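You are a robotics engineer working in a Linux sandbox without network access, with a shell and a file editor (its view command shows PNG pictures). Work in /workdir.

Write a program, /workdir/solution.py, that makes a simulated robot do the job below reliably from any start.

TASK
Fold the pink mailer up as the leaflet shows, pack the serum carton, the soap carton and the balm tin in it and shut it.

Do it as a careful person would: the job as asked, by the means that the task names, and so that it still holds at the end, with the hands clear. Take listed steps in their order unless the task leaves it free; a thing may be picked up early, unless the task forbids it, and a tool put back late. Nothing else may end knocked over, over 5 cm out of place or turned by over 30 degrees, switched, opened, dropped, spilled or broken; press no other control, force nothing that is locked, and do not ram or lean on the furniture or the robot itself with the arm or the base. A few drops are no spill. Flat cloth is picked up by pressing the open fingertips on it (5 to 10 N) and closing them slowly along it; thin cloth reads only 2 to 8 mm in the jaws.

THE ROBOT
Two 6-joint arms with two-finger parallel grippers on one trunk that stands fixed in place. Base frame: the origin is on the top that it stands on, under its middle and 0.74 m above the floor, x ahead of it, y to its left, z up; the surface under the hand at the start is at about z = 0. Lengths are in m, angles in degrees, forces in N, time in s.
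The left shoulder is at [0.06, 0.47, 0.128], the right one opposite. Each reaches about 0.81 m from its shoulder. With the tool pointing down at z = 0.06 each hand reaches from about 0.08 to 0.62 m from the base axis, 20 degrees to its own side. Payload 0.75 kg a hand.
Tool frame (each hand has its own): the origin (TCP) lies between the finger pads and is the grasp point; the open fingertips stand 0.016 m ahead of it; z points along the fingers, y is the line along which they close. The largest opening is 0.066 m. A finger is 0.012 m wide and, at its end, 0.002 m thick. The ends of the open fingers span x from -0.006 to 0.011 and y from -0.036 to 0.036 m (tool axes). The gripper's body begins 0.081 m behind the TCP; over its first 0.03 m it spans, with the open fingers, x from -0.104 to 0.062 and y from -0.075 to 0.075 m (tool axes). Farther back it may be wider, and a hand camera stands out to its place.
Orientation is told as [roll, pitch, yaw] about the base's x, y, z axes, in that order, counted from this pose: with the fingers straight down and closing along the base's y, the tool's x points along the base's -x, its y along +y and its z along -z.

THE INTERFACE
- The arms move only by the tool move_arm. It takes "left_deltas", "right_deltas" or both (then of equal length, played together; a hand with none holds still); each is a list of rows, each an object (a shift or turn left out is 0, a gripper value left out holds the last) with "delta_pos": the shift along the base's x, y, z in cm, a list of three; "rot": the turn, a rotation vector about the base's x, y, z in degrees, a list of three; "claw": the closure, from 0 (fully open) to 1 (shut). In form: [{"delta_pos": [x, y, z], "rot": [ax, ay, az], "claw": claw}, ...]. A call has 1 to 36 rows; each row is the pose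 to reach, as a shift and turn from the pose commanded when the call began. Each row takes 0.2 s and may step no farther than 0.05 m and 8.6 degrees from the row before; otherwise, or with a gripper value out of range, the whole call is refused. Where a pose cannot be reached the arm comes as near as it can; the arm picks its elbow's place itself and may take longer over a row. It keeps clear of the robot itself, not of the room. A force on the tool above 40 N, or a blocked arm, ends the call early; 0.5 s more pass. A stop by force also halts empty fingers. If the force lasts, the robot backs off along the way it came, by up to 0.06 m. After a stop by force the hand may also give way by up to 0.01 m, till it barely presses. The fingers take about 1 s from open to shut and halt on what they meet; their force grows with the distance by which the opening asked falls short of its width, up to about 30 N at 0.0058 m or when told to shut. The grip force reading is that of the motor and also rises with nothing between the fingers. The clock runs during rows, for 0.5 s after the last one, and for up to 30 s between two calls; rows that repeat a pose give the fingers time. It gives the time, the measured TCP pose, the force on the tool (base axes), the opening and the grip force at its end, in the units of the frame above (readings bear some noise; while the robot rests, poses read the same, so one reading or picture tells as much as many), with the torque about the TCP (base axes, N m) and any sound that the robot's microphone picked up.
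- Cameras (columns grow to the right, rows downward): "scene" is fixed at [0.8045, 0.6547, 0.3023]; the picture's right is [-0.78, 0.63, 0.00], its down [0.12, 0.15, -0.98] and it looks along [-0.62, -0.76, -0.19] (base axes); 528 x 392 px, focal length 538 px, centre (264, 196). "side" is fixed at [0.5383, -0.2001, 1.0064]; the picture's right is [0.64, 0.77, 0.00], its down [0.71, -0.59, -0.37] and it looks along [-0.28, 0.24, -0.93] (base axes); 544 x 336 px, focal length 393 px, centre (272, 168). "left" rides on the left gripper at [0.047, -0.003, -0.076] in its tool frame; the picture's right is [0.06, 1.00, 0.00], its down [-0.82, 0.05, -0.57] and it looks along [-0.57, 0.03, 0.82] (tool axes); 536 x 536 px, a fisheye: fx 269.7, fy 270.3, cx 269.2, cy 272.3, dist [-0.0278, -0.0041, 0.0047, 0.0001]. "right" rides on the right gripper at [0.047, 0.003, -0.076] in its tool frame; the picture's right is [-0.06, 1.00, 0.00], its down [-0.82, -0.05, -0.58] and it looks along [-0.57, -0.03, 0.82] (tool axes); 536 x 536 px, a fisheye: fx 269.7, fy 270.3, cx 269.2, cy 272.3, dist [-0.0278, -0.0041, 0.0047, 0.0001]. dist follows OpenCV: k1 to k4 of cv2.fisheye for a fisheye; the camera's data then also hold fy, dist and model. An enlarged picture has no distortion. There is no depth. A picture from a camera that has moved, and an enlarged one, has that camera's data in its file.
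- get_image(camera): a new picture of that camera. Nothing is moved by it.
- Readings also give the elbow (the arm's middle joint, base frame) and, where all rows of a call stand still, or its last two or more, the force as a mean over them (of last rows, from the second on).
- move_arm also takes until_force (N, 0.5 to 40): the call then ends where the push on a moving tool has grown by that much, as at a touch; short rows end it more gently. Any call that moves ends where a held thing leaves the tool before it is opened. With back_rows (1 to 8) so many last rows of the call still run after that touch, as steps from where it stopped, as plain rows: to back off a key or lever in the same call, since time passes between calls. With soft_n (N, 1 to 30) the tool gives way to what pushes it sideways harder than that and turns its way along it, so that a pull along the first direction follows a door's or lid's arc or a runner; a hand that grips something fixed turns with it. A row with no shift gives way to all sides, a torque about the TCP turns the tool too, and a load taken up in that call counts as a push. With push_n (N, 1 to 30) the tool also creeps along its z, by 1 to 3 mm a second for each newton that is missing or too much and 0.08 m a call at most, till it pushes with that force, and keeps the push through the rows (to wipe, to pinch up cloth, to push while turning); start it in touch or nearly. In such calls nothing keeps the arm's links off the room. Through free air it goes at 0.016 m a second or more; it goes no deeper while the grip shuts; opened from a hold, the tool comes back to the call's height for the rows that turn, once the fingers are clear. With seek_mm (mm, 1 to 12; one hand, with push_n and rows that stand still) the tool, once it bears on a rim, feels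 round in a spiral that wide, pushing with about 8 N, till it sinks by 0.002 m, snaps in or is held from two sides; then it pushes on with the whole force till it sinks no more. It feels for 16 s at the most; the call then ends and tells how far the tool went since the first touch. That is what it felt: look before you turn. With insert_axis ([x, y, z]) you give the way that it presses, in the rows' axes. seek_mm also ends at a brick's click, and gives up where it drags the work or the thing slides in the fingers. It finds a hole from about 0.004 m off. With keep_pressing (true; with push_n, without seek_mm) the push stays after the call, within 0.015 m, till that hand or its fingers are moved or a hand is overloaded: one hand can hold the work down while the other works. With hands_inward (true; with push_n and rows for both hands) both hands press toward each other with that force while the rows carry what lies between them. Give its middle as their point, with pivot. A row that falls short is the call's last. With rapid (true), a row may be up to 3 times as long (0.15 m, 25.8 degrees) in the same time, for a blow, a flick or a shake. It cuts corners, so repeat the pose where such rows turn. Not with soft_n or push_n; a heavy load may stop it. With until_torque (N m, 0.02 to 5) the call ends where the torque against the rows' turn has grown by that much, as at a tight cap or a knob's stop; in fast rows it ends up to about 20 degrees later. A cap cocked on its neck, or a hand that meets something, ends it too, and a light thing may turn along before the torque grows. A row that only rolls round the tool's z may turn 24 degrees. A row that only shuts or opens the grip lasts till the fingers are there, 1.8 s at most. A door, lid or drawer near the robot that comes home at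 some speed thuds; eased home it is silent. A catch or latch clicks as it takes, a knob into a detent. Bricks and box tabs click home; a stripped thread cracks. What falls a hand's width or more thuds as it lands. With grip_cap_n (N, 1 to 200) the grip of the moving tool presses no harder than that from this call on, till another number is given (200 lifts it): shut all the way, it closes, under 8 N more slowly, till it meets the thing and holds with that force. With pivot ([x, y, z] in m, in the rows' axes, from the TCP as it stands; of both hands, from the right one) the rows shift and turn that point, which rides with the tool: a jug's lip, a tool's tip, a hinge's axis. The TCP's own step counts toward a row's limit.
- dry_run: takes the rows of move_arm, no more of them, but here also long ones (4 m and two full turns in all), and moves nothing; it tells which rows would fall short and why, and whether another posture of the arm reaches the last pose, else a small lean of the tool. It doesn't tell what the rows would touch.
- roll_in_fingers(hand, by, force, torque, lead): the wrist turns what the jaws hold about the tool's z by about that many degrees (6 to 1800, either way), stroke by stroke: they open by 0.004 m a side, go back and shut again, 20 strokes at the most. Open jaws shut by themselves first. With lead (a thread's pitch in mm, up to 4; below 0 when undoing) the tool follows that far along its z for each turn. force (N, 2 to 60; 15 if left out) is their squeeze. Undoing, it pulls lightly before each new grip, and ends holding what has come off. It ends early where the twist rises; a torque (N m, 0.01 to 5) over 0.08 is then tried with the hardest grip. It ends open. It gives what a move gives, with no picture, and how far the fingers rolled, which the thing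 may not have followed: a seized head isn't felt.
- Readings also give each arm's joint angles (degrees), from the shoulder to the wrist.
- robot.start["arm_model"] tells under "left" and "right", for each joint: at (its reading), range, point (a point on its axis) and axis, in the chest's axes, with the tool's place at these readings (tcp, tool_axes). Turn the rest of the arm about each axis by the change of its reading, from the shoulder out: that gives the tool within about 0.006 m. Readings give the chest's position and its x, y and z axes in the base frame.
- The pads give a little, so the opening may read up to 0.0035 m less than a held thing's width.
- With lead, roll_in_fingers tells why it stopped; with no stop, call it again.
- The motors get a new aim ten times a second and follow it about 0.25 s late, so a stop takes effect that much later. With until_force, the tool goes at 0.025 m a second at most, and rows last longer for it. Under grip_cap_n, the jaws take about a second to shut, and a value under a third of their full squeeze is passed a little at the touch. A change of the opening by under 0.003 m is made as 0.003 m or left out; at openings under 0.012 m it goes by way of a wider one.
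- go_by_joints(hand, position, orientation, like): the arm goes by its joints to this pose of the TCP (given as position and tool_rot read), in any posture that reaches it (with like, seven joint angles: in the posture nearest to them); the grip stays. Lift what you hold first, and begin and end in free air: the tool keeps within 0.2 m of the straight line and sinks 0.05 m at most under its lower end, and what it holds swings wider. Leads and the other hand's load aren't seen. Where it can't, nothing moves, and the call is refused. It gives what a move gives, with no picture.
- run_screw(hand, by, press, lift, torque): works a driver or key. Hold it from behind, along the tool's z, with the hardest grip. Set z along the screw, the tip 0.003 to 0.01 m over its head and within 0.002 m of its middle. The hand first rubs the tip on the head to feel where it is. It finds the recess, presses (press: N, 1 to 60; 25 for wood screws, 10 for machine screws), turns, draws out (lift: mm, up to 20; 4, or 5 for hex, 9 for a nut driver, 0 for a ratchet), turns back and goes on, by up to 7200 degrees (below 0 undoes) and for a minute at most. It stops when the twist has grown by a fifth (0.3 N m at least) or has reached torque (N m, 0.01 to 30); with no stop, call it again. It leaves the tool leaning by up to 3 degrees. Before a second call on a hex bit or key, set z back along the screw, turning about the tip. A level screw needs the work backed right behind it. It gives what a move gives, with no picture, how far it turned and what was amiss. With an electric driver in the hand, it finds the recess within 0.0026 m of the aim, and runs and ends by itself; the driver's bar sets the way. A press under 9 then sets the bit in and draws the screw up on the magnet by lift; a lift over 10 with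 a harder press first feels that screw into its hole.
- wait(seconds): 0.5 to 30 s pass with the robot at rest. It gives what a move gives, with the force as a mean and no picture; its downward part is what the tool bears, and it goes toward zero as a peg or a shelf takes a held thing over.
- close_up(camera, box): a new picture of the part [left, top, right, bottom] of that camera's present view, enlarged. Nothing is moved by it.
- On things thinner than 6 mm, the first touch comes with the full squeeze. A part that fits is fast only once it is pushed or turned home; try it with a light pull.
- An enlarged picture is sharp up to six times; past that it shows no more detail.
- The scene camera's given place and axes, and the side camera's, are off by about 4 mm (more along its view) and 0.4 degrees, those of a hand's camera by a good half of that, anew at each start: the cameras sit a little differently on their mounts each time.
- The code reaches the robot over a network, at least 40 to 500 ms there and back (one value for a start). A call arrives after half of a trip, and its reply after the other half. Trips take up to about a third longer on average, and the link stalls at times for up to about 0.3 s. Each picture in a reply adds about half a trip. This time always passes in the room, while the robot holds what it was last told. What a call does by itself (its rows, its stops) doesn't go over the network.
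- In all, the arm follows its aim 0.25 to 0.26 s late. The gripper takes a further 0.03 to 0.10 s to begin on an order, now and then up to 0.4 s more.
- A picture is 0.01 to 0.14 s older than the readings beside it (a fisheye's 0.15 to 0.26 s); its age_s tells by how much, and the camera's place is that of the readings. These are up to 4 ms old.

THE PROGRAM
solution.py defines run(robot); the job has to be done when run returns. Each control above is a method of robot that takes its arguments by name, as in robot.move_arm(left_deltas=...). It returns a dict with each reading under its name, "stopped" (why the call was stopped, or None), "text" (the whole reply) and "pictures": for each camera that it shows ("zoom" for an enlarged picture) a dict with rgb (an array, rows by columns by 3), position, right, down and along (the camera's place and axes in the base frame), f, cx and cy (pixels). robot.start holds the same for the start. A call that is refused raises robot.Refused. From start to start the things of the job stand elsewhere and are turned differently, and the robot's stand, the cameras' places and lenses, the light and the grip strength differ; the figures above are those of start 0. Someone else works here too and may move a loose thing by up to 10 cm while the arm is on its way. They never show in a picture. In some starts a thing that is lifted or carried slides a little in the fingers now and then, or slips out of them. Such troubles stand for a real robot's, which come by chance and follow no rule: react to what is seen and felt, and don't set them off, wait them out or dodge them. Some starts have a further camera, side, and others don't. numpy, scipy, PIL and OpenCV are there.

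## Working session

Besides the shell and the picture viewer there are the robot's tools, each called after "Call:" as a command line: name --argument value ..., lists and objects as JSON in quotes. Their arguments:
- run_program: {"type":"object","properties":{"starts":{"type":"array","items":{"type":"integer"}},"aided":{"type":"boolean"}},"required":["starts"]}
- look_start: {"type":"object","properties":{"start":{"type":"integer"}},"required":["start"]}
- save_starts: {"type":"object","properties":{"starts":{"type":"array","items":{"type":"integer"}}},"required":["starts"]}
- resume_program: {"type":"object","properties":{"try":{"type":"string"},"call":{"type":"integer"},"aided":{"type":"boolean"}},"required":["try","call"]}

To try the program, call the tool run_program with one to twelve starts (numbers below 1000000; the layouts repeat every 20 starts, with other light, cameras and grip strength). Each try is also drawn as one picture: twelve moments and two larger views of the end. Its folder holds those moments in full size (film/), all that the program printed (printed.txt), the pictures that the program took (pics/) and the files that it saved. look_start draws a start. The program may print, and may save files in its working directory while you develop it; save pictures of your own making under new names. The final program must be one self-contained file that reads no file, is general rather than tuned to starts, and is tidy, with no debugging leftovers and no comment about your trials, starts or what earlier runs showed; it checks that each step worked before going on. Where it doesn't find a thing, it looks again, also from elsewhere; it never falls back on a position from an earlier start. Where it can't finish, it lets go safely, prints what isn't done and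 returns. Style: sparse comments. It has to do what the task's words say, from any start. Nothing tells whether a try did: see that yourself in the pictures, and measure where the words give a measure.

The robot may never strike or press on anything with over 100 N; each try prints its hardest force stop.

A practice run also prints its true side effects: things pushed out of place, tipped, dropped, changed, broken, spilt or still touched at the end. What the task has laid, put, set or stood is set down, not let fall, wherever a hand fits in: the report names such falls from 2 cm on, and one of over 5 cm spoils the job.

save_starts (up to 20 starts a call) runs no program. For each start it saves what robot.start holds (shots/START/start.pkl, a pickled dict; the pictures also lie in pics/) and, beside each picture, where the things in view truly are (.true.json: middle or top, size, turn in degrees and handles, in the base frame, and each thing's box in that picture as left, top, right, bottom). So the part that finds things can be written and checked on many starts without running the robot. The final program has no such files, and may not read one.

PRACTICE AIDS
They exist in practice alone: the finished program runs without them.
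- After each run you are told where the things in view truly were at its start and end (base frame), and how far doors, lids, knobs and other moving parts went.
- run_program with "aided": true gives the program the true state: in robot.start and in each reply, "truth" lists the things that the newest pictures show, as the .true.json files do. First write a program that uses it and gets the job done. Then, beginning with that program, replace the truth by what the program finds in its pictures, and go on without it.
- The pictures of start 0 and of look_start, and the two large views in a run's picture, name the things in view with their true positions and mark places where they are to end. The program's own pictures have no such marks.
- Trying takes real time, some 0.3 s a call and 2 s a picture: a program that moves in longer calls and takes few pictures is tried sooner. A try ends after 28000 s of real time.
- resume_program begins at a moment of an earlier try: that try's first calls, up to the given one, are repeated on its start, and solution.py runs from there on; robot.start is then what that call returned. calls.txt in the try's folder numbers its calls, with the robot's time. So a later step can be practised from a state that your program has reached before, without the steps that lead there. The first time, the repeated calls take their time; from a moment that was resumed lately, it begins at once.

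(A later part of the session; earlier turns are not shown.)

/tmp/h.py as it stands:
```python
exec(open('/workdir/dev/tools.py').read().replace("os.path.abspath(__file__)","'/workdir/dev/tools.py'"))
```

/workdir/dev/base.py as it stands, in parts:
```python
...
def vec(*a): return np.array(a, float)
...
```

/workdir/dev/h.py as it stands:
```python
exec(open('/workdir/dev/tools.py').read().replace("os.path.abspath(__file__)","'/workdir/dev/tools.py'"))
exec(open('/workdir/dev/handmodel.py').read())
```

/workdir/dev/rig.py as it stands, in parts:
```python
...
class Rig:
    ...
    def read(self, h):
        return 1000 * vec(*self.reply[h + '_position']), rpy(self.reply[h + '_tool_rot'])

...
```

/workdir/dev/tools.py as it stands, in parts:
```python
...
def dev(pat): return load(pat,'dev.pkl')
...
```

Call:
resume_program --try "058_start5" --call 89 --aided true

```text
start 5: the program ran to its end; ended at 280 s after 57 calls; force stops 1, the hardest at 40 N; side effects: mailer is still touched; mailer front is still touched; picture: runs/060_start5/film.png
truly, at the start (base frame, m): pink mailer middle [0.256, -0.114, 0.002], turned 75.0 degrees; serum carton middle [0.193, 0.21, 0.024], turned 97.0 degrees; pink mailer inside top [0.252, -0.113, 0.003], turned 75.0 degrees; soap carton middle [0.263, 0.218, 0.02], turned 90.0 degrees; balm tin middle [0.337, 0.215, 0.02], turned 94.0 degrees; pink mailer right front ear middle [0.372, -0.02, 0.002], turned to -0.0 degrees (shut 90.0, open 0.0); pink mailer front wall middle [0.342, -0.137, 0.002], turned to 0.0 degrees (shut 90.0, open 0.0); pink mailer right outer wall middle [0.289, 0.011, 0.002], turned to -0.0 degrees (shut 90.0, open 0.0); pink mailer right wall top middle [0.298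, 0.043, 0.002], turned to 0.0 degrees (shut 90.0, open 0.0); pink mailer right inner wall middle [0.307, 0.076, 0.002], turned to 0.0 degrees (shut 90.0, open 0.0); order board middle [0.265, 0.214, 0.005], turned 94.0 degrees; pink mailer right back ear middle [0.202, 0.026, 0.002], turned to 0.0 degrees (shut 90.0, open 0.0); pink mailer back wall middle [0.169, -0.09, 0.002], turned to -0.0 degrees (shut 90.0, open 0.0); pink mailer left front ear middle [0.309, -0.254, 0.002], turned to -0.0 degrees (shut 90.0, open 0.0); pink mailer left outer wall middle [0.222, -0.238, 0.002], turned to -0.0 degrees (shut 90.0, open 0.0); pink mailer left wall top middle [0.213, -0.271, 0.002], turned to 0.0 degrees (shut 90.0, open 0.0)
truly, at the end (base frame, m): pink mailer middle [0.281, -0.124, 0.002], turned 91.0 degrees; serum carton middle [0.193, 0.21, 0.024], turned 97.0 degrees; pink mailer inside top [0.277, -0.124, 0.003], turned 91.0 degrees; soap carton middle [0.263, 0.218, 0.02], turned 90.0 degrees; balm tin middle [0.337, 0.215, 0.02], turned 94.0 degrees; pink mailer front wall middle [0.325, -0.123, 0.027], turned to 120.9 degrees (shut 90.0, open 0.0); pink mailer back wall middle [0.192, -0.125, 0.002], turned to 0.1 degrees (shut 90.0, open 0.0); pink mailer left front ear middle [0.326, -0.244, 0.026], turned to 1.7 degrees (shut 90.0, open 0.0); pink mailer left outer wall middle [0.283, -0.253, 0.002], turned to -0.0 degrees (shut 90.0, open 0.0); pink mailer left back ear middle [0.195, -0.246, 0.002], turned to 0.3 degrees (shut 90.0, open 0.0); pink mailer right outer wall middle [0.28, 0.005, 0.002], turned to 0.2 degrees (shut 90.0, open 0.0); pink mailer left wall top middle [0.284, -0.286, 0.002], turned to 0.2 degrees (shut 90.0, open 0.0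); pink mailer right back ear middle [0.191, -0.004, 0.002], turned to 1.3 degrees (shut 90.0, open 0.0); pink mailer right front ear middle [0.324, -0.002, 0.027], turned to -0.9 degrees (shut 90.0, open 0.0); pink mailer lid middle [0.104, -0.126, 0.002], turned to -0.1 degrees (shut 90.0, open 0.0); pink mailer right wall top middle [0.279, 0.039, 0.002], turned to 0.7 degrees (shut 90.0, open 0.0)
truly, parts that move: pink mailer right front ear turns from 90 (shut) to 0 (open) degrees: -0 at the start, -0.9 to -0 on the way, -0.9 at the end; pink mailer front wall turns from 90 (shut) to 0 (open) degrees: 0 at the start, 0 to 122.6 on the way, 120.9 at the end; pink mailer right outer wall turns from 90 (shut) to 0 (open) degrees: -0 at the start, -0 to 1.8 on the way, 0.2 at the end; pink mailer right wall top turns from 90 (shut) to 0 (open) degrees: 0 at the start, 0 to 0.7 on the way, 0.7 at the end; pink mailer right inner wall turns from 90 (shut) to 0 (open) degrees: 0 at the start, 0 to 0 on the way, -0 at the end; pink mailer right back ear turns from 90 (shut) to 0 (open) degrees: 0 at the start, 0 to 1.8 on the way, 1.3 at the end; pink mailer back wall turns from 90 (shut) to 0 (open) degrees: -0 at the start, -0 to 0.1 on the way, 0.1 at the end; pink mailer left front ear turns from 90 (shut) to 0 (open) degrees: -0 at the start, -0 to 44 on the way, 1.7 at the end
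STUCK in front_wall a hand was stopped: stopped in row 2 (left hand): the force on the tool passed its limit at 40 N (the readings are from after the stop); the commanded pose is now the measured one
```

```bash
cd /workdir; ./tr "'059*',-34" | cut -c1-220;  ./tr "'060*',-12" | cut -c1-220; python3 - <<'E'
exec(open('/workdir/dev/h.py').read())
for p in ('059*','060*'):
    d=dev(p)
    for e in d['log']:
        if any(f=='against' for f,_ in e['stack']): r=e['reply']; print(vec(*r['left_joint angles'])[[0,1,3,4,5,6]],vec(*r['left_wrist_force']),100*vec(*r['left_wrist_torque']),vec(*r['right_wrist_force']))
    print()
E
```

```text
140 front_wall/hold/pin/land:584 |L [-18 -22 2] d[0.4 0.4 -1. ] F[0 0 5] P[0 0 -3] w0.0
141 front_wall/hold/pin:592 |L [-17 -22 3] d[0.6 0.5 -0.8] F[-1 4 26] P[0 0 -18] w0.0
143    see [ 284.5 -125.3    0.1] 
144 front_wall/fold:622 |R [135 -23 76] d[0. -0.6 0.9] F[-4 -2 0] P[0 0 0] w0.0
145 front_wall/fold:623 |R [138 -22 11] d[-0.1 0.5 0.3] F[0 1 1] P[0 0 0] w0.0
146 front_wall/fold:577 |L [-17 -22 4] d[0.5 0.4 -0.7] F[-1 3 22] P[1 0 -18] w0.0 |R [123 -22 8] d[110.8 0.2 -3.9] F[4 2 -2] P[-2 0 -10] w0.0
147 front_wall/fold:577 |L [-17 -22 4] d[0.5 0.4 -0.7] F[0 3 23] P[1 0 -18] w0.0 |R [111 -22 9] d[99.2 -0.4 -2.7] F[7 2 1] P[-2 0 -10] w0.0 front=32
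148 front_wall/fold:577 |L [-17 -22 4] d[0.5 0.4 -0.6] F[-2 5 24] P[1 0 -18] w0.0 |R [103 -23 22] d[91.6 -1. 10.7] F[5 1 -1] P[-2 0 -10] w0.0 front=44
149 front_wall/fold:577 |L [-17 -23 4] d[0.6 0.2 -0.5] F[-5 5 25] P[1 0 -18] w0.0 |R [90 -20 37] d[78.5 2.1 25.7] F[6 0 -2] P[-2 0 -10] w0.0 front=60
150 front_wall/fold:577 |L [-17 -23 4] d[0.7 0.2 -0.5] F[-9 6 28] P[1 0 -18] w0.0 |R [75 -19 44] d[63.7 2.7 32.4] F[6 -1 -4] P[-2 0 -10] w0.0 front=76
151 front_wall/fold:577 |L [-17 -23 4] d[0.7 0.1 -0.4] F[-10 5 26] P[1 0 -18] w0.0 |R [59 -17 48] d[47.3 5.3 37.1] F[10 1 -1] P[-2 0 -10] w0.0 front=96
152 front_wall/fold:577 |L [-17 -23 5] d[0.8 -0.1 1.2] F[-12 9 31] P[1 0 -18] w0.0 |R [53 -19 50] d[41.6 3.2 38.6] F[16 3 1] P[-2 0 -10] w0.0 front=103 ou-=-3 to-=3
153 front_wall/fold:577 |L [-17 -23 7] d[0.7 -0.6 2.9] F[-11 10 31] P[1 0 -18] w0.0 |R [47 -23 48] d[35.4 -0.8 36.8] F[19 1 6] P[-2 0 -10] w0.0 front=111 ou-=-7 ou+=2 to-=6 baea+=2
154 front_wall/fold:577 |L [-18 -23 4] d[-0.3 -0. -0.6] F[-6 4 22] P[1 0 -18] w0.0 |R [26 -24 36] d[13.9 -2.5 25. ] F[9 0 3] P[-2 0 -10] w0.0 front=137 frea-=-2 ou-=0 to-=0 frea+=-3
155 front_wall/fold:577 |L [-18 -23 3] d[-0.3 0.1 -0.8] F[-6 6 25] P[1 0 -18] w0.0 |R [21 -24 30] d[8.9 -2.5 18.2] F[9 -3 17] P[-2 0 -10] w0.0 front=147 frea-=-25 frea+=-24
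156 front_wall/fold:577 |L [-18 -23 3] d[-0.3 0.1 -0.9] F[-2 4 25] P[1 0 -18] w0.0 |R [15 -24 19] d[3.2 -2.4 7.3] F[4 -3 22] P[-2 0 -10] w0.0 front=161 frea-=-73 frea+=-73
157 front_wall/fold:577 |L [-18 -23 3] d[-0.3 0.1 -0.9] F[-3 4 26] P[1 0 -18] w0.0 |R [15 -24 18] d[2.9 -2.3 6.8] F[4 -3 22] P[-2 0 -10] w0.0 frea-=-78 frea+=-78
158 front_wall/fold:577 |L [-18 -23 3] d[-0.3 0.1 -0.9] F[-3 5 25] P[1 0 -18] w0.0 |R [14 -24 18] d[2.8 -2.3 6.6] F[5 -5 24] P[-2 0 -10] w0.0
159 front_wall/fold:626
160 front_wall/fold:577 |L [-18 -23 3] d[-0.4 0.1 -0.8] F[1 -4 21] P[0 0 -18] w0.0 |R [16 -24 22] d[-71.9 -1.7 -55.5] F[-1 -1 3] P[0 0 0] w0.0 front=158 frea-=-71 frea+=-71
161 front_wall/fold:577 |L [-18 -23 4] d[-0.4 0. -0.7] F[1 -4 21] P[0 0 -18] w0.0 |R [20 -23 28] d[-68.3 -1.3 -49.4] F[2 -2 0] P[0 0 0] w0.0 front=149 frea-=-49 frea+=-49
162 front_wall/fold:577 |L [-18 -23 4] d[-0.4 0. -0.7] F[1 -4 21] P[0 0 -18] w0.0 |R [25 -23 35] d[-63. -0.6 -42.8] F[-1 -1 0] P[0 0 0] w0.0 front=139 frea-=-45 frea+=-45
163 front_wall/fold:577 |L [-18 -23 4] d[-0.4 0. -0.7] F[0 -4 20] P[0 0 -18] w0.0 |R [35 -23 44] d[-53.3 -0.5 -33.8] F[-2 -2 0] P[0 0 0] w0.0 front=124
164 front_wall/fold:577 |L [-18 -23 4] d[-0.4 0. -0.7] F[0 -4 21] P[0 0 -18] w0.0 |R [45 -22 48] d[-43.1 -0.3 -29.2] F[-2 0 0] P[0 0 0] w0.0 front=111
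165 front_wall/fold:577 |L [-18 -23 4] d[-0.4 0.1 -0.7] F[1 -4 21] P[0 0 -18] w0.0 |R [55 -22 50] d[-32.7 -0.3 -27.6] F[-1 -1 0] P[0 0 0] w0.0 front=99
166 front_wall/fold:577 |L [-18 -23 4] d[-0.4 0.1 -0.7] F[1 -4 21] P[0 0 -18] w0.0 |R [67 -23 49] d[-21.6 -0.6 -28.1] F[-2 -1 -1] P[0 0 0] w0.0 front=97
167 front_wall/fold:577 |L [-18 -23 4] d[-0.4 0.1 -0.7] F[1 -4 21] P[0 0 -18] w0.0 |R [76 -22 57] d[-12.2 -0.5 -20.2] F[-4 -2 0] P[0 0 0] w0.0
168 front_wall/fold:577 |L [-18 -23 4] d[-0.4 0.1 -0.7] F[1 -3 21] P[0 0 -18] w0.0 |R [84 -22 71] d[-4.7 -0.1 -6.6] F[-3 -1 0] P[0 0 0] w0.0
169 front_wall/fold:577 |L [-18 -23 4] d[-0.4 0.1 -0.7] F[2 -5 21] P[0 0 -18] w0.0 |R [87 -22 78] d[-1.6 -0.1 0.7] F[-3 -1 0] P[0 0 0] w0.0
170 front_wall/see/rise:571 |R [87 -21 134] d[-1.5 1.1 -0.8] F[0 0 -2] P[0 0 0] w0.0
171 front_wall/see:855 |R [36 -164 161] d[1.3 1. 0.6] F[2 1 1] P[0 0 0] w65.6
173    see [ 282.7 -125.9   -0.1] 
135    see [ 278.9 -122.4    0.3] 
136 front_wall/fold:622 |R [135 -22 76] d[0.2 -0.3 0.4] F[-3 -1 0] P[0 0 0] w0.0
137 front_wall/fold:623 |R [137 -22 11] d[-0.3 0. -0.3] F[0 0 1] P[0 0 0] w0.0
138 front_wall/fold:577 |L [-17 -22 4] d[0.9 -0.3 -0.5] F[-2 4 24] P[1 0 -18] w0.0 |R [122 -22 7] d[110.5 -0.3 -4.7] F[4 1 -1] P[-2 0 -10] w0.0
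139 front_wall/fold:577 |L [-17 -22 4] d[0.9 -0.3 -0.5] F[-1 4 24] P[1 0 -18] w0.0 |R [112 -22 9] d[99.8 -0.3 -1.9] F[7 3 2] P[-2 0 -10] w0.0 front=34
140 front_wall/fold:577 |L [-17 -22 4] d[0.9 -0.3 -0.5] F[-2 3 26] P[1 0 -18] w0.0 |R [103 -23 21] d[91. -1.4 9.5] F[4 1 -3] P[-2 0 -10] w0.0 front=46
141 front_wall/fold:577 |L [-17 -23 4] d[1. -0.3 -0.5] F[-5 5 24] P[1 0 -18] w0.0 |R [89 -21 36] d[77.5 0.9 24.2] F[5 -1 -3] P[-2 0 -10] w0.0 front=62
142 front_wall/fold:577 |L [-17 -23 4] d[1. -0.4 -0.5] F[-8 4 26] P[1 0 -18] w0.0 |R [75 -19 43] d[62.8 2.9 31.6] F[7 0 0] P[-2 0 -10] w0.0 front=78
143 front_wall/fold:577 |L [-17 -23 4] d[1.1 -0.4 -0.5] F[-10 4 23] P[1 0 -18] w0.0 |R [60 -17 48] d[48.8 5.3 36.5] F[11 1 -1] P[-2 0 -10] w0.0 front=96
144 front_wall/fold:577 |L [-17 -23 5] d[1.2 -0.6 1.1] F[-10 9 30] P[1 0 -18] w0.0 |R [54 -19 50] d[42. 2.9 38.8] F[16 3 2] P[-2 0 -10] w0.0 front=104 ou-=-4 to-=3
145 front_wall/fold:577 |L [-17 -23 7] d[1.1 -1.1 3. ] F[-10 10 32] P[1 0 -18] w0.0 |R [47 -23 48] d[35.7 -0.9 36.9] F[20 1 7] P[-2 0 -10] w0.0 front=112 ou-=-8 ou+=2 baea+=2 to-=6
146 front_wall/fold:577 |L [-18 -23 4] d[0.4 -0.5 0.1] F[-1 3 4] P[1 0 -18] w0.0 |R [37 -25 43] d[25.6 -2.8 32.1] F[0 0 1] P[-2 0 -10] w0.0 front=123 frea-=1 ou-=-0 ou+=0 to-=0 STOP stopped in row 2 (left hand): the forc
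[ 78.3  49.3  61.5 -34.4  47.4 151.9] [-1.   3.4 22.3] [-23. -17.  -5.] [ 4.   1.7 -1.8]
[ 78.3  49.3  61.4 -34.4  47.4 151.9] [ 0.   3.4 22.8] [-23. -15.  -7.] [6.8 2.  0.9]
[ 78.3  49.4  61.3 -34.3  47.5 151.8] [-1.6  4.8 23.9] [-17. -14.   2.] [ 5.   1.5 -1.4]
[ 78.3  49.4  61.3 -34.3  47.6 152. ] [-5.3  5.  25.4] [-14.   2.   3.] [ 6.5 -0.3 -2.5]
[ 78.2  49.3  61.4 -34.3  47.4 152. ] [-8.9  5.8 28.5] [-11.  -4.   1.] [ 6.3 -0.8 -3.5]
[ 78.2  49.3  61.4 -34.4  47.3 152. ] [-10.1   4.8  25.9] [-12.   4.  -6.] [ 9.9  1.1 -0.8]
[ 78.3  49.2  61.4 -34.5  47.3 152.1] [-11.7   9.4  31.1] [-19.   6. -10.] [16.   3.3  1.3]
[ 78.4  49.   61.4 -34.7  47.5 152.2] [-10.8  10.1  31.3] [-27.   6. -16.] [19.   0.7  5.8]
[ 78.4  49.4  61.4 -34.6  47.5 152.3] [-5.6  3.8 22.4] [-16.  -8.  -5.] [9.2 0.1 3.4]
[ 78.4  49.4  61.4 -34.5  47.5 152.2] [-5.7  5.7 25.2] [-19. -11.  -9.] [ 8.9 -3.3 17.3]
[ 78.4  49.4  61.4 -34.4  47.5 152.2] [-2.2  4.3 25. ] [-16. -10.   1.] [ 4.  -2.9 21.8]
[ 78.4  49.4  61.4 -34.4  47.5 152.2] [-2.9  4.3 25.6] [-12. -12.  -2.] [ 4.  -3.2 22.1]
[ 78.4  49.4  61.4 -34.4  47.5 152.2] [-3.3  4.9 25.4] [-19. -11.  -3.] [ 5.1 -4.6 24. ]
[ 78.3  49.1  61.9 -34.4  46.8 152.2] [ 1.2 -3.8 20.7] [-16. -14.   9.] [-0.5 -1.1  3.3]
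[ 78.3  49.1  61.9 -34.4  46.8 152.2] [ 1.1 -3.7 21. ] [-14. -15.   7.] [ 1.7 -2.1  0.1]
[ 78.3  49.1  62.  -34.4  46.7 152.2] [ 0.7 -3.8 21. ] [-16. -14.   8.] [-1.  -0.6  0.1]
[ 78.3  49.1  62.  -34.4  46.7 152.2] [ 0.2 -4.  20.4] [-15. -15.   0.] [-2.  -2.4  0. ]
[ 78.3  49.1  62.  -34.4  46.7 152.2] [ 0.4 -3.7 20.6] [-14.  -8.   3.] [-1.8 -0.4  0.3]
[ 78.3  49.   62.  -34.4  46.7 152.2] [ 1.3 -3.7 20.6] [-12. -15.   1.] [-1.2 -1.1 -0.3]
[ 78.3  49.   62.  -34.4  46.6 152.2] [ 1.  -4.  20.6] [-17. -13.   2.] [-1.9 -1.  -0.9]
[ 78.3  49.   62.1 -34.4  46.6 152.2] [ 1.5 -4.  20.9] [-18. -12.  -4.] [-3.5 -1.9  0.5]
[ 78.3  49.   62.1 -34.4  46.6 152.2] [ 1.2 -3.  21. ] [-11. -10.   3.] [-2.5 -1.5  0.4]
[ 78.3  49.   62.1 -34.4  46.6 152.2] [ 1.6 -4.7 20.6] [-17. -11.   5.] [-3.1 -0.9  0.1]

[ 78.4  48.4  62.6 -33.8  47.1 155.9] [-1.7  3.9 24. ] [-25. -11.  -5.] [ 3.5  1.5 -1.3]
[ 78.4  48.4  62.6 -33.8  47.2 155.9] [-1.5  3.6 23.9] [-22. -11.  -3.] [7.2 2.7 1.9]
[ 78.4  48.4  62.6 -33.9  47.2 155.9] [-1.6  2.7 25.5] [-24. -12.   0.] [ 4.   1.2 -3. ]
[ 78.3  48.5  62.5 -33.6  47.3 155.6] [-4.7  4.8 24.2] [-22. -14.  -2.] [ 4.9 -1.  -3.3]
[ 78.3  48.5  62.4 -33.6  47.3 155.6] [-8.5  3.8 25.6] [-17.  -6.  -6.] [6.9 0.1 0.3]
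[ 78.4  48.6  62.1 -33.5  47.6 155.6] [-10.4   4.4  23.2] [-28.  -2. -15.] [11.1  1.3 -0.8]
[ 78.4  48.7  61.7 -33.5  48.2 155.6] [-10.1   8.6  30.4] [-16.  -2.  -6.] [15.7  2.9  1.9]
[ 78.4  48.5  61.7 -33.5  48.1 155.6] [-10.5   9.9  32.5] [-24.   4. -12.] [19.5  1.5  6.9]
[ 78.5  48.6  62.1 -33.8  47.8 155.7] [-0.9  2.9  4.5] [3. 0. 0.] [0.  0.2 1.2]
```

```bash
cd /workdir; for s in 0 1 2 3 5 6; do ./tr "'058_start$s',only='lift'" | grep "land:584\|lift:61[234]" | cut -d/ -f1,3- | cut -c1-130; echo; done
```

```text
105 front_wall/land:584 |R [87 -135 4] d[1.6 -0.8 2.4] F[-2 0 16] P[0 0 -3] w41.8
106 front_wall
107 front_wall
108 front_wall
167 right_ears/lift/land:584 |R [-88 -134 2] d[0.1 0.2 -0.2] F[-1 -1 12] P[0 0 -3] w42.1
168 right_ears/lift:612 |R [-88 -133 3] d[0.3 -6.7 0.4] F[-9 -15 25] P[0 0 -1] w43.7
169 right_ears/lift:613 |R [-88 -133 3] d[0.4 -6.5 0.4] F[-5 -16 17] P[0 7 -1] w44.3
170 right_ears/lift:614 |R [-91 -100 45] d[-3.4 -1.3 -4.2] F[0 0 -1] P[0 3 -6] w42.1
181 right_ears/lift/land:584 |R [-88 -135 3] d[-0. -0.5 1.1] F[-1 -2 14] P[0 0 -3] w41.9
182 right_ears/lift:612 |R [-88 -134 2] d[0.1 -7.3 0.2] F[-5 -16 19] P[0 0 -1] w43.9
183 right_ears/lift:613 |R [-88 -127 4] d[0.5 -0.8 1.7] F[-1 -9 0] P[0 7 -1] w43.4
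184 right_ears/lift:614 |R [-92 -99 48] d[-3.9 -0.1 -1.3] F[0 -2 1] P[0 3 -6] w42.1 baea-=8
195 right_ears/lift/land:584 |R [-88 -135 3] d[0.3 -0.6 1.1] F[0 -2 10] P[0 0 -3] w42.1
196 right_ears/lift:612 |R [-88 -134 2] d[0.3 -7.5 0.4] F[-6 -13 15] P[0 0 -1] w43.7
197 right_ears/lift:613 |R [-87 -126 4] d[1. 0.3 2.3] F[-1 -9 2] P[0 7 -1] w43.6
198 right_ears/lift:614 |R [-91 -101 48] d[-2.6 -2. -1.8] F[-2 -2 0] P[0 3 -6] w42.1 baea-=61

107 front_wall/land:584 |R [85 -133 3] d[-0.5 1.4 1.5] F[0 0 11] P[0 0 -3] w42.2
108 front_wall
109 front_wall
110 front_wall
183 right_ears/lift/land:584 |R [-88 -134 3] d[0.1 0.5 1.3] F[2 -3 17] P[0 0 -3] w42.2
184 right_ears/lift:612 |R [-88 -133 2] d[0.4 -6.6 0.4] F[-3 -19 27] P[0 0 -1] w43.9
185 right_ears/lift:613 |R [-88 -128 3] d[0.5 -1.1 1. ] F[-1 -9 4] P[0 7 -1] w42.8
186 right_ears/lift:614 |R [-88 -108 45] d[0.1 -9.6 -4.9] F[-1 -12 10] P[0 3 -6] w43.2 baea-=50

106 front_wall/land:584 |R [87 -135 4] d[1.6 -0.8 1.6] F[0 -2 17] P[0 0 -3] w42.4
107 front_wall
108 front_wall
109 front_wall
173 right_ears/lift/land:584 |R [-88 -135 3] d[0.2 -0.8 1. ] F[-2 -3 18] P[0 0 -3] w42.4
174 right_ears/lift:612 |R [-87 -135 3] d[0.8 -8.1 0.6] F[-4 -14 19] P[0 0 -1] w44.0
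175 right_ears/lift:613 |R [-88 -126 5] d[0.4 0.1 2.7] F[0 -7 0] P[0 7 -1] w43.2
176 right_ears/lift:614 |R [-89 -102 47] d[-1.4 -3.1 -3. ] F[-1 -2 0] P[0 3 -6] w42.4
187 right_ears/lift/land:584 |R [-88 -136 3] d[-0. -1.2 1. ] F[-2 -3 18] P[0 0 -3] w42.4
188 right_ears/lift:612 |R [-88 -135 3] d[0.3 -8.3 0.5] F[-7 -15 22] P[0 0 -1] w44.0
189 right_ears/lift:613 |R [-88 -135 3] d[0.4 -8.2 0.5] F[-3 -17 17] P[0 7 -1] w44.4
190 right_ears/lift:614 |R [-89 -102 46] d[-1. -3.2 -3.5] F[0 -2 0] P[0 3 -6] w42.4
201 right_ears/lift/land:584 |R [-87 -134 3] d[1. 0.5 1.1] F[-2 -4 19] P[0 0 -3] w42.4
202 right_ears/lift:612 |R [-86 -133 2] d[1.7 -6.6 0.3] F[-7 -15 23] P[0 0 -1] w44.0
203 right_ears/lift:613 |R [-86 -127 4] d[2.3 -0.5 2.1] F[-1 -8 1] P[0 7 -1] w43.2
204 right_ears/lift:614 |R [-85 -107 46] d[2.6 -8.4 -3.1] F[0 -10 8] P[0 3 -6] w43.2 baea-=52
261 left_ears/lift/land:584 |L [-88 135 4] d[-0.4 0.7 1.7] F[-1 2 11] P[0 0 -3] w42.4
262 left_ears/lift:612 |L [-88 131 3] d[0.3 4. 0.8] F[-3 9 8] P[0 0 -1] w43.2
263 left_ears/lift:613 |L [-87 127 3] d[0.8 0.5 1.2] F[0 6 1] P[0 -7 -1] w43.2
264 left_ears/lift:614 |L [-87 104 42] d[0.7 5.9 -7.5] F[-1 5 2] P[0 -3 -6] w42.4 baea+=55
305 left_crease/lift/land:584 |L [0 210 2] d[-0.4 0.3 0.4] F[0 1 10] P[0 0 -3] w42.4
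306 left_crease/lift:612 |L [1 204 3] d[1.1 2.5 1. ] F[-2 4 3] P[0 0 -1] w42.4
307 left_crease/lift:613 |L [1 203 3] d[1.2 1.4 1.1] F[-1 10 0] P[0 -9 -1] w43.2
308 left_crease/lift:614 |L [0 170 49] d[-0.1 7.8 -9.8] F[-1 5 0] P[0 -3 -8] w42.4 in+=52 to+=13
380 right_crease/lift/land:584 |R [0 -211 3] d[-0. -1.4 0.8] F[-4 -3 18] P[0 0 -3] w42.4
381 right_crease/lift:612 |R [1 -210 3] d[0.6 -9. 0.6] F[-9 -10 15] P[0 0 -1] w43.6
382 right_crease/lift:613 |R [0 -201 3] d[-0.1 0.2 1.1] F[0 -7 0] P[0 9 -1] w43.2 ou+=90
383 right_crease/lift:614 |R [-3 -167 52] d[-3.1 -4.5 -6.7] F[-1 -3 0] P[0 3 -8] w42.8 in-=48 to-=16 ou-=2

110 front_wall/land:584 |R [85 -134 4] d[0.2 0.2 1.6] F[-2 -1 15] P[0 0 -3] w41.7
111 front_wall
112 front_wall
113 front_wall

101 front_wall/land:584 |R [86 -135 4] d[0.9 -0. 1.9] F[0 -1 10] P[0 0 -3] w42.1
102 front_wall
103 front_wall
104 front_wall

104 front_wall/land:584 |R [85 -134 4] d[0.2 0.4 2.2] F[-2 -1 17] P[0 0 -3] w42.2
105 front_wall
106 front_wall
107 front_wall
170 right_ears/lift/land:584 |R [-89 -135 1] d[-1.1 -0.1 -0.5] F[-1 -1 9] P[0 0 -3] w42.2
171 right_ears/lift:612 |R [-88 -134 3] d[-0.5 -7.5 0.5] F[-5 -15 24] P[0 0 -1] w43.9
172 right_ears/lift:613 |R [-88 -130 3] d[-0. -3.3 0.6] F[-2 -12 7] P[0 7 -1] w43.9
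173 right_ears/lift:614 |R [-89 -109 46] d[-0.6 -10.4 -3.7] F[-3 -12 11] P[0 3 -6] w43.9 baea-=52
230 left_ears/lift/land:584 |L [-87 136 3] d[0.6 1.6 1.5] F[0 1 14] P[0 0 -3] w41.8
231 left_ears/lift:612 |L [-87 131 3] d[1.2 4.3 0.9] F[-2 9 7] P[0 0 -1] w42.2
232 left_ears/lift:613 |L [-87 128 3] d[1.2 1.7 1. ] F[0 8 0] P[0 -7 -1] w42.5
233 left_ears/lift:614 |L [-88 104 42] d[0.2 5.7 -7.4] F[0 5 2] P[0 -3 -6] w41.8 baea+=57
274 left_crease/lift/land:584 |L [1 209 3] d[0.7 0. 0.9] F[0 0 11] P[0 0 -3] w42.2
275 left_crease/lift:612 |L [1 205 3] d[1.4 3.3 0.8] F[-1 5 3] P[0 0 -1] w42.5
276 left_crease/lift:613 |L [2 203 3] d[1.6 2.1 0.8] F[-2 10 0] P[0 -9 -1] w43.5
277 left_crease/lift:614 |L [-2 169 51] d[-2.2 7.1 -8.2] F[0 6 1] P[0 -3 -8] w42.5 in+=52 to+=12
```

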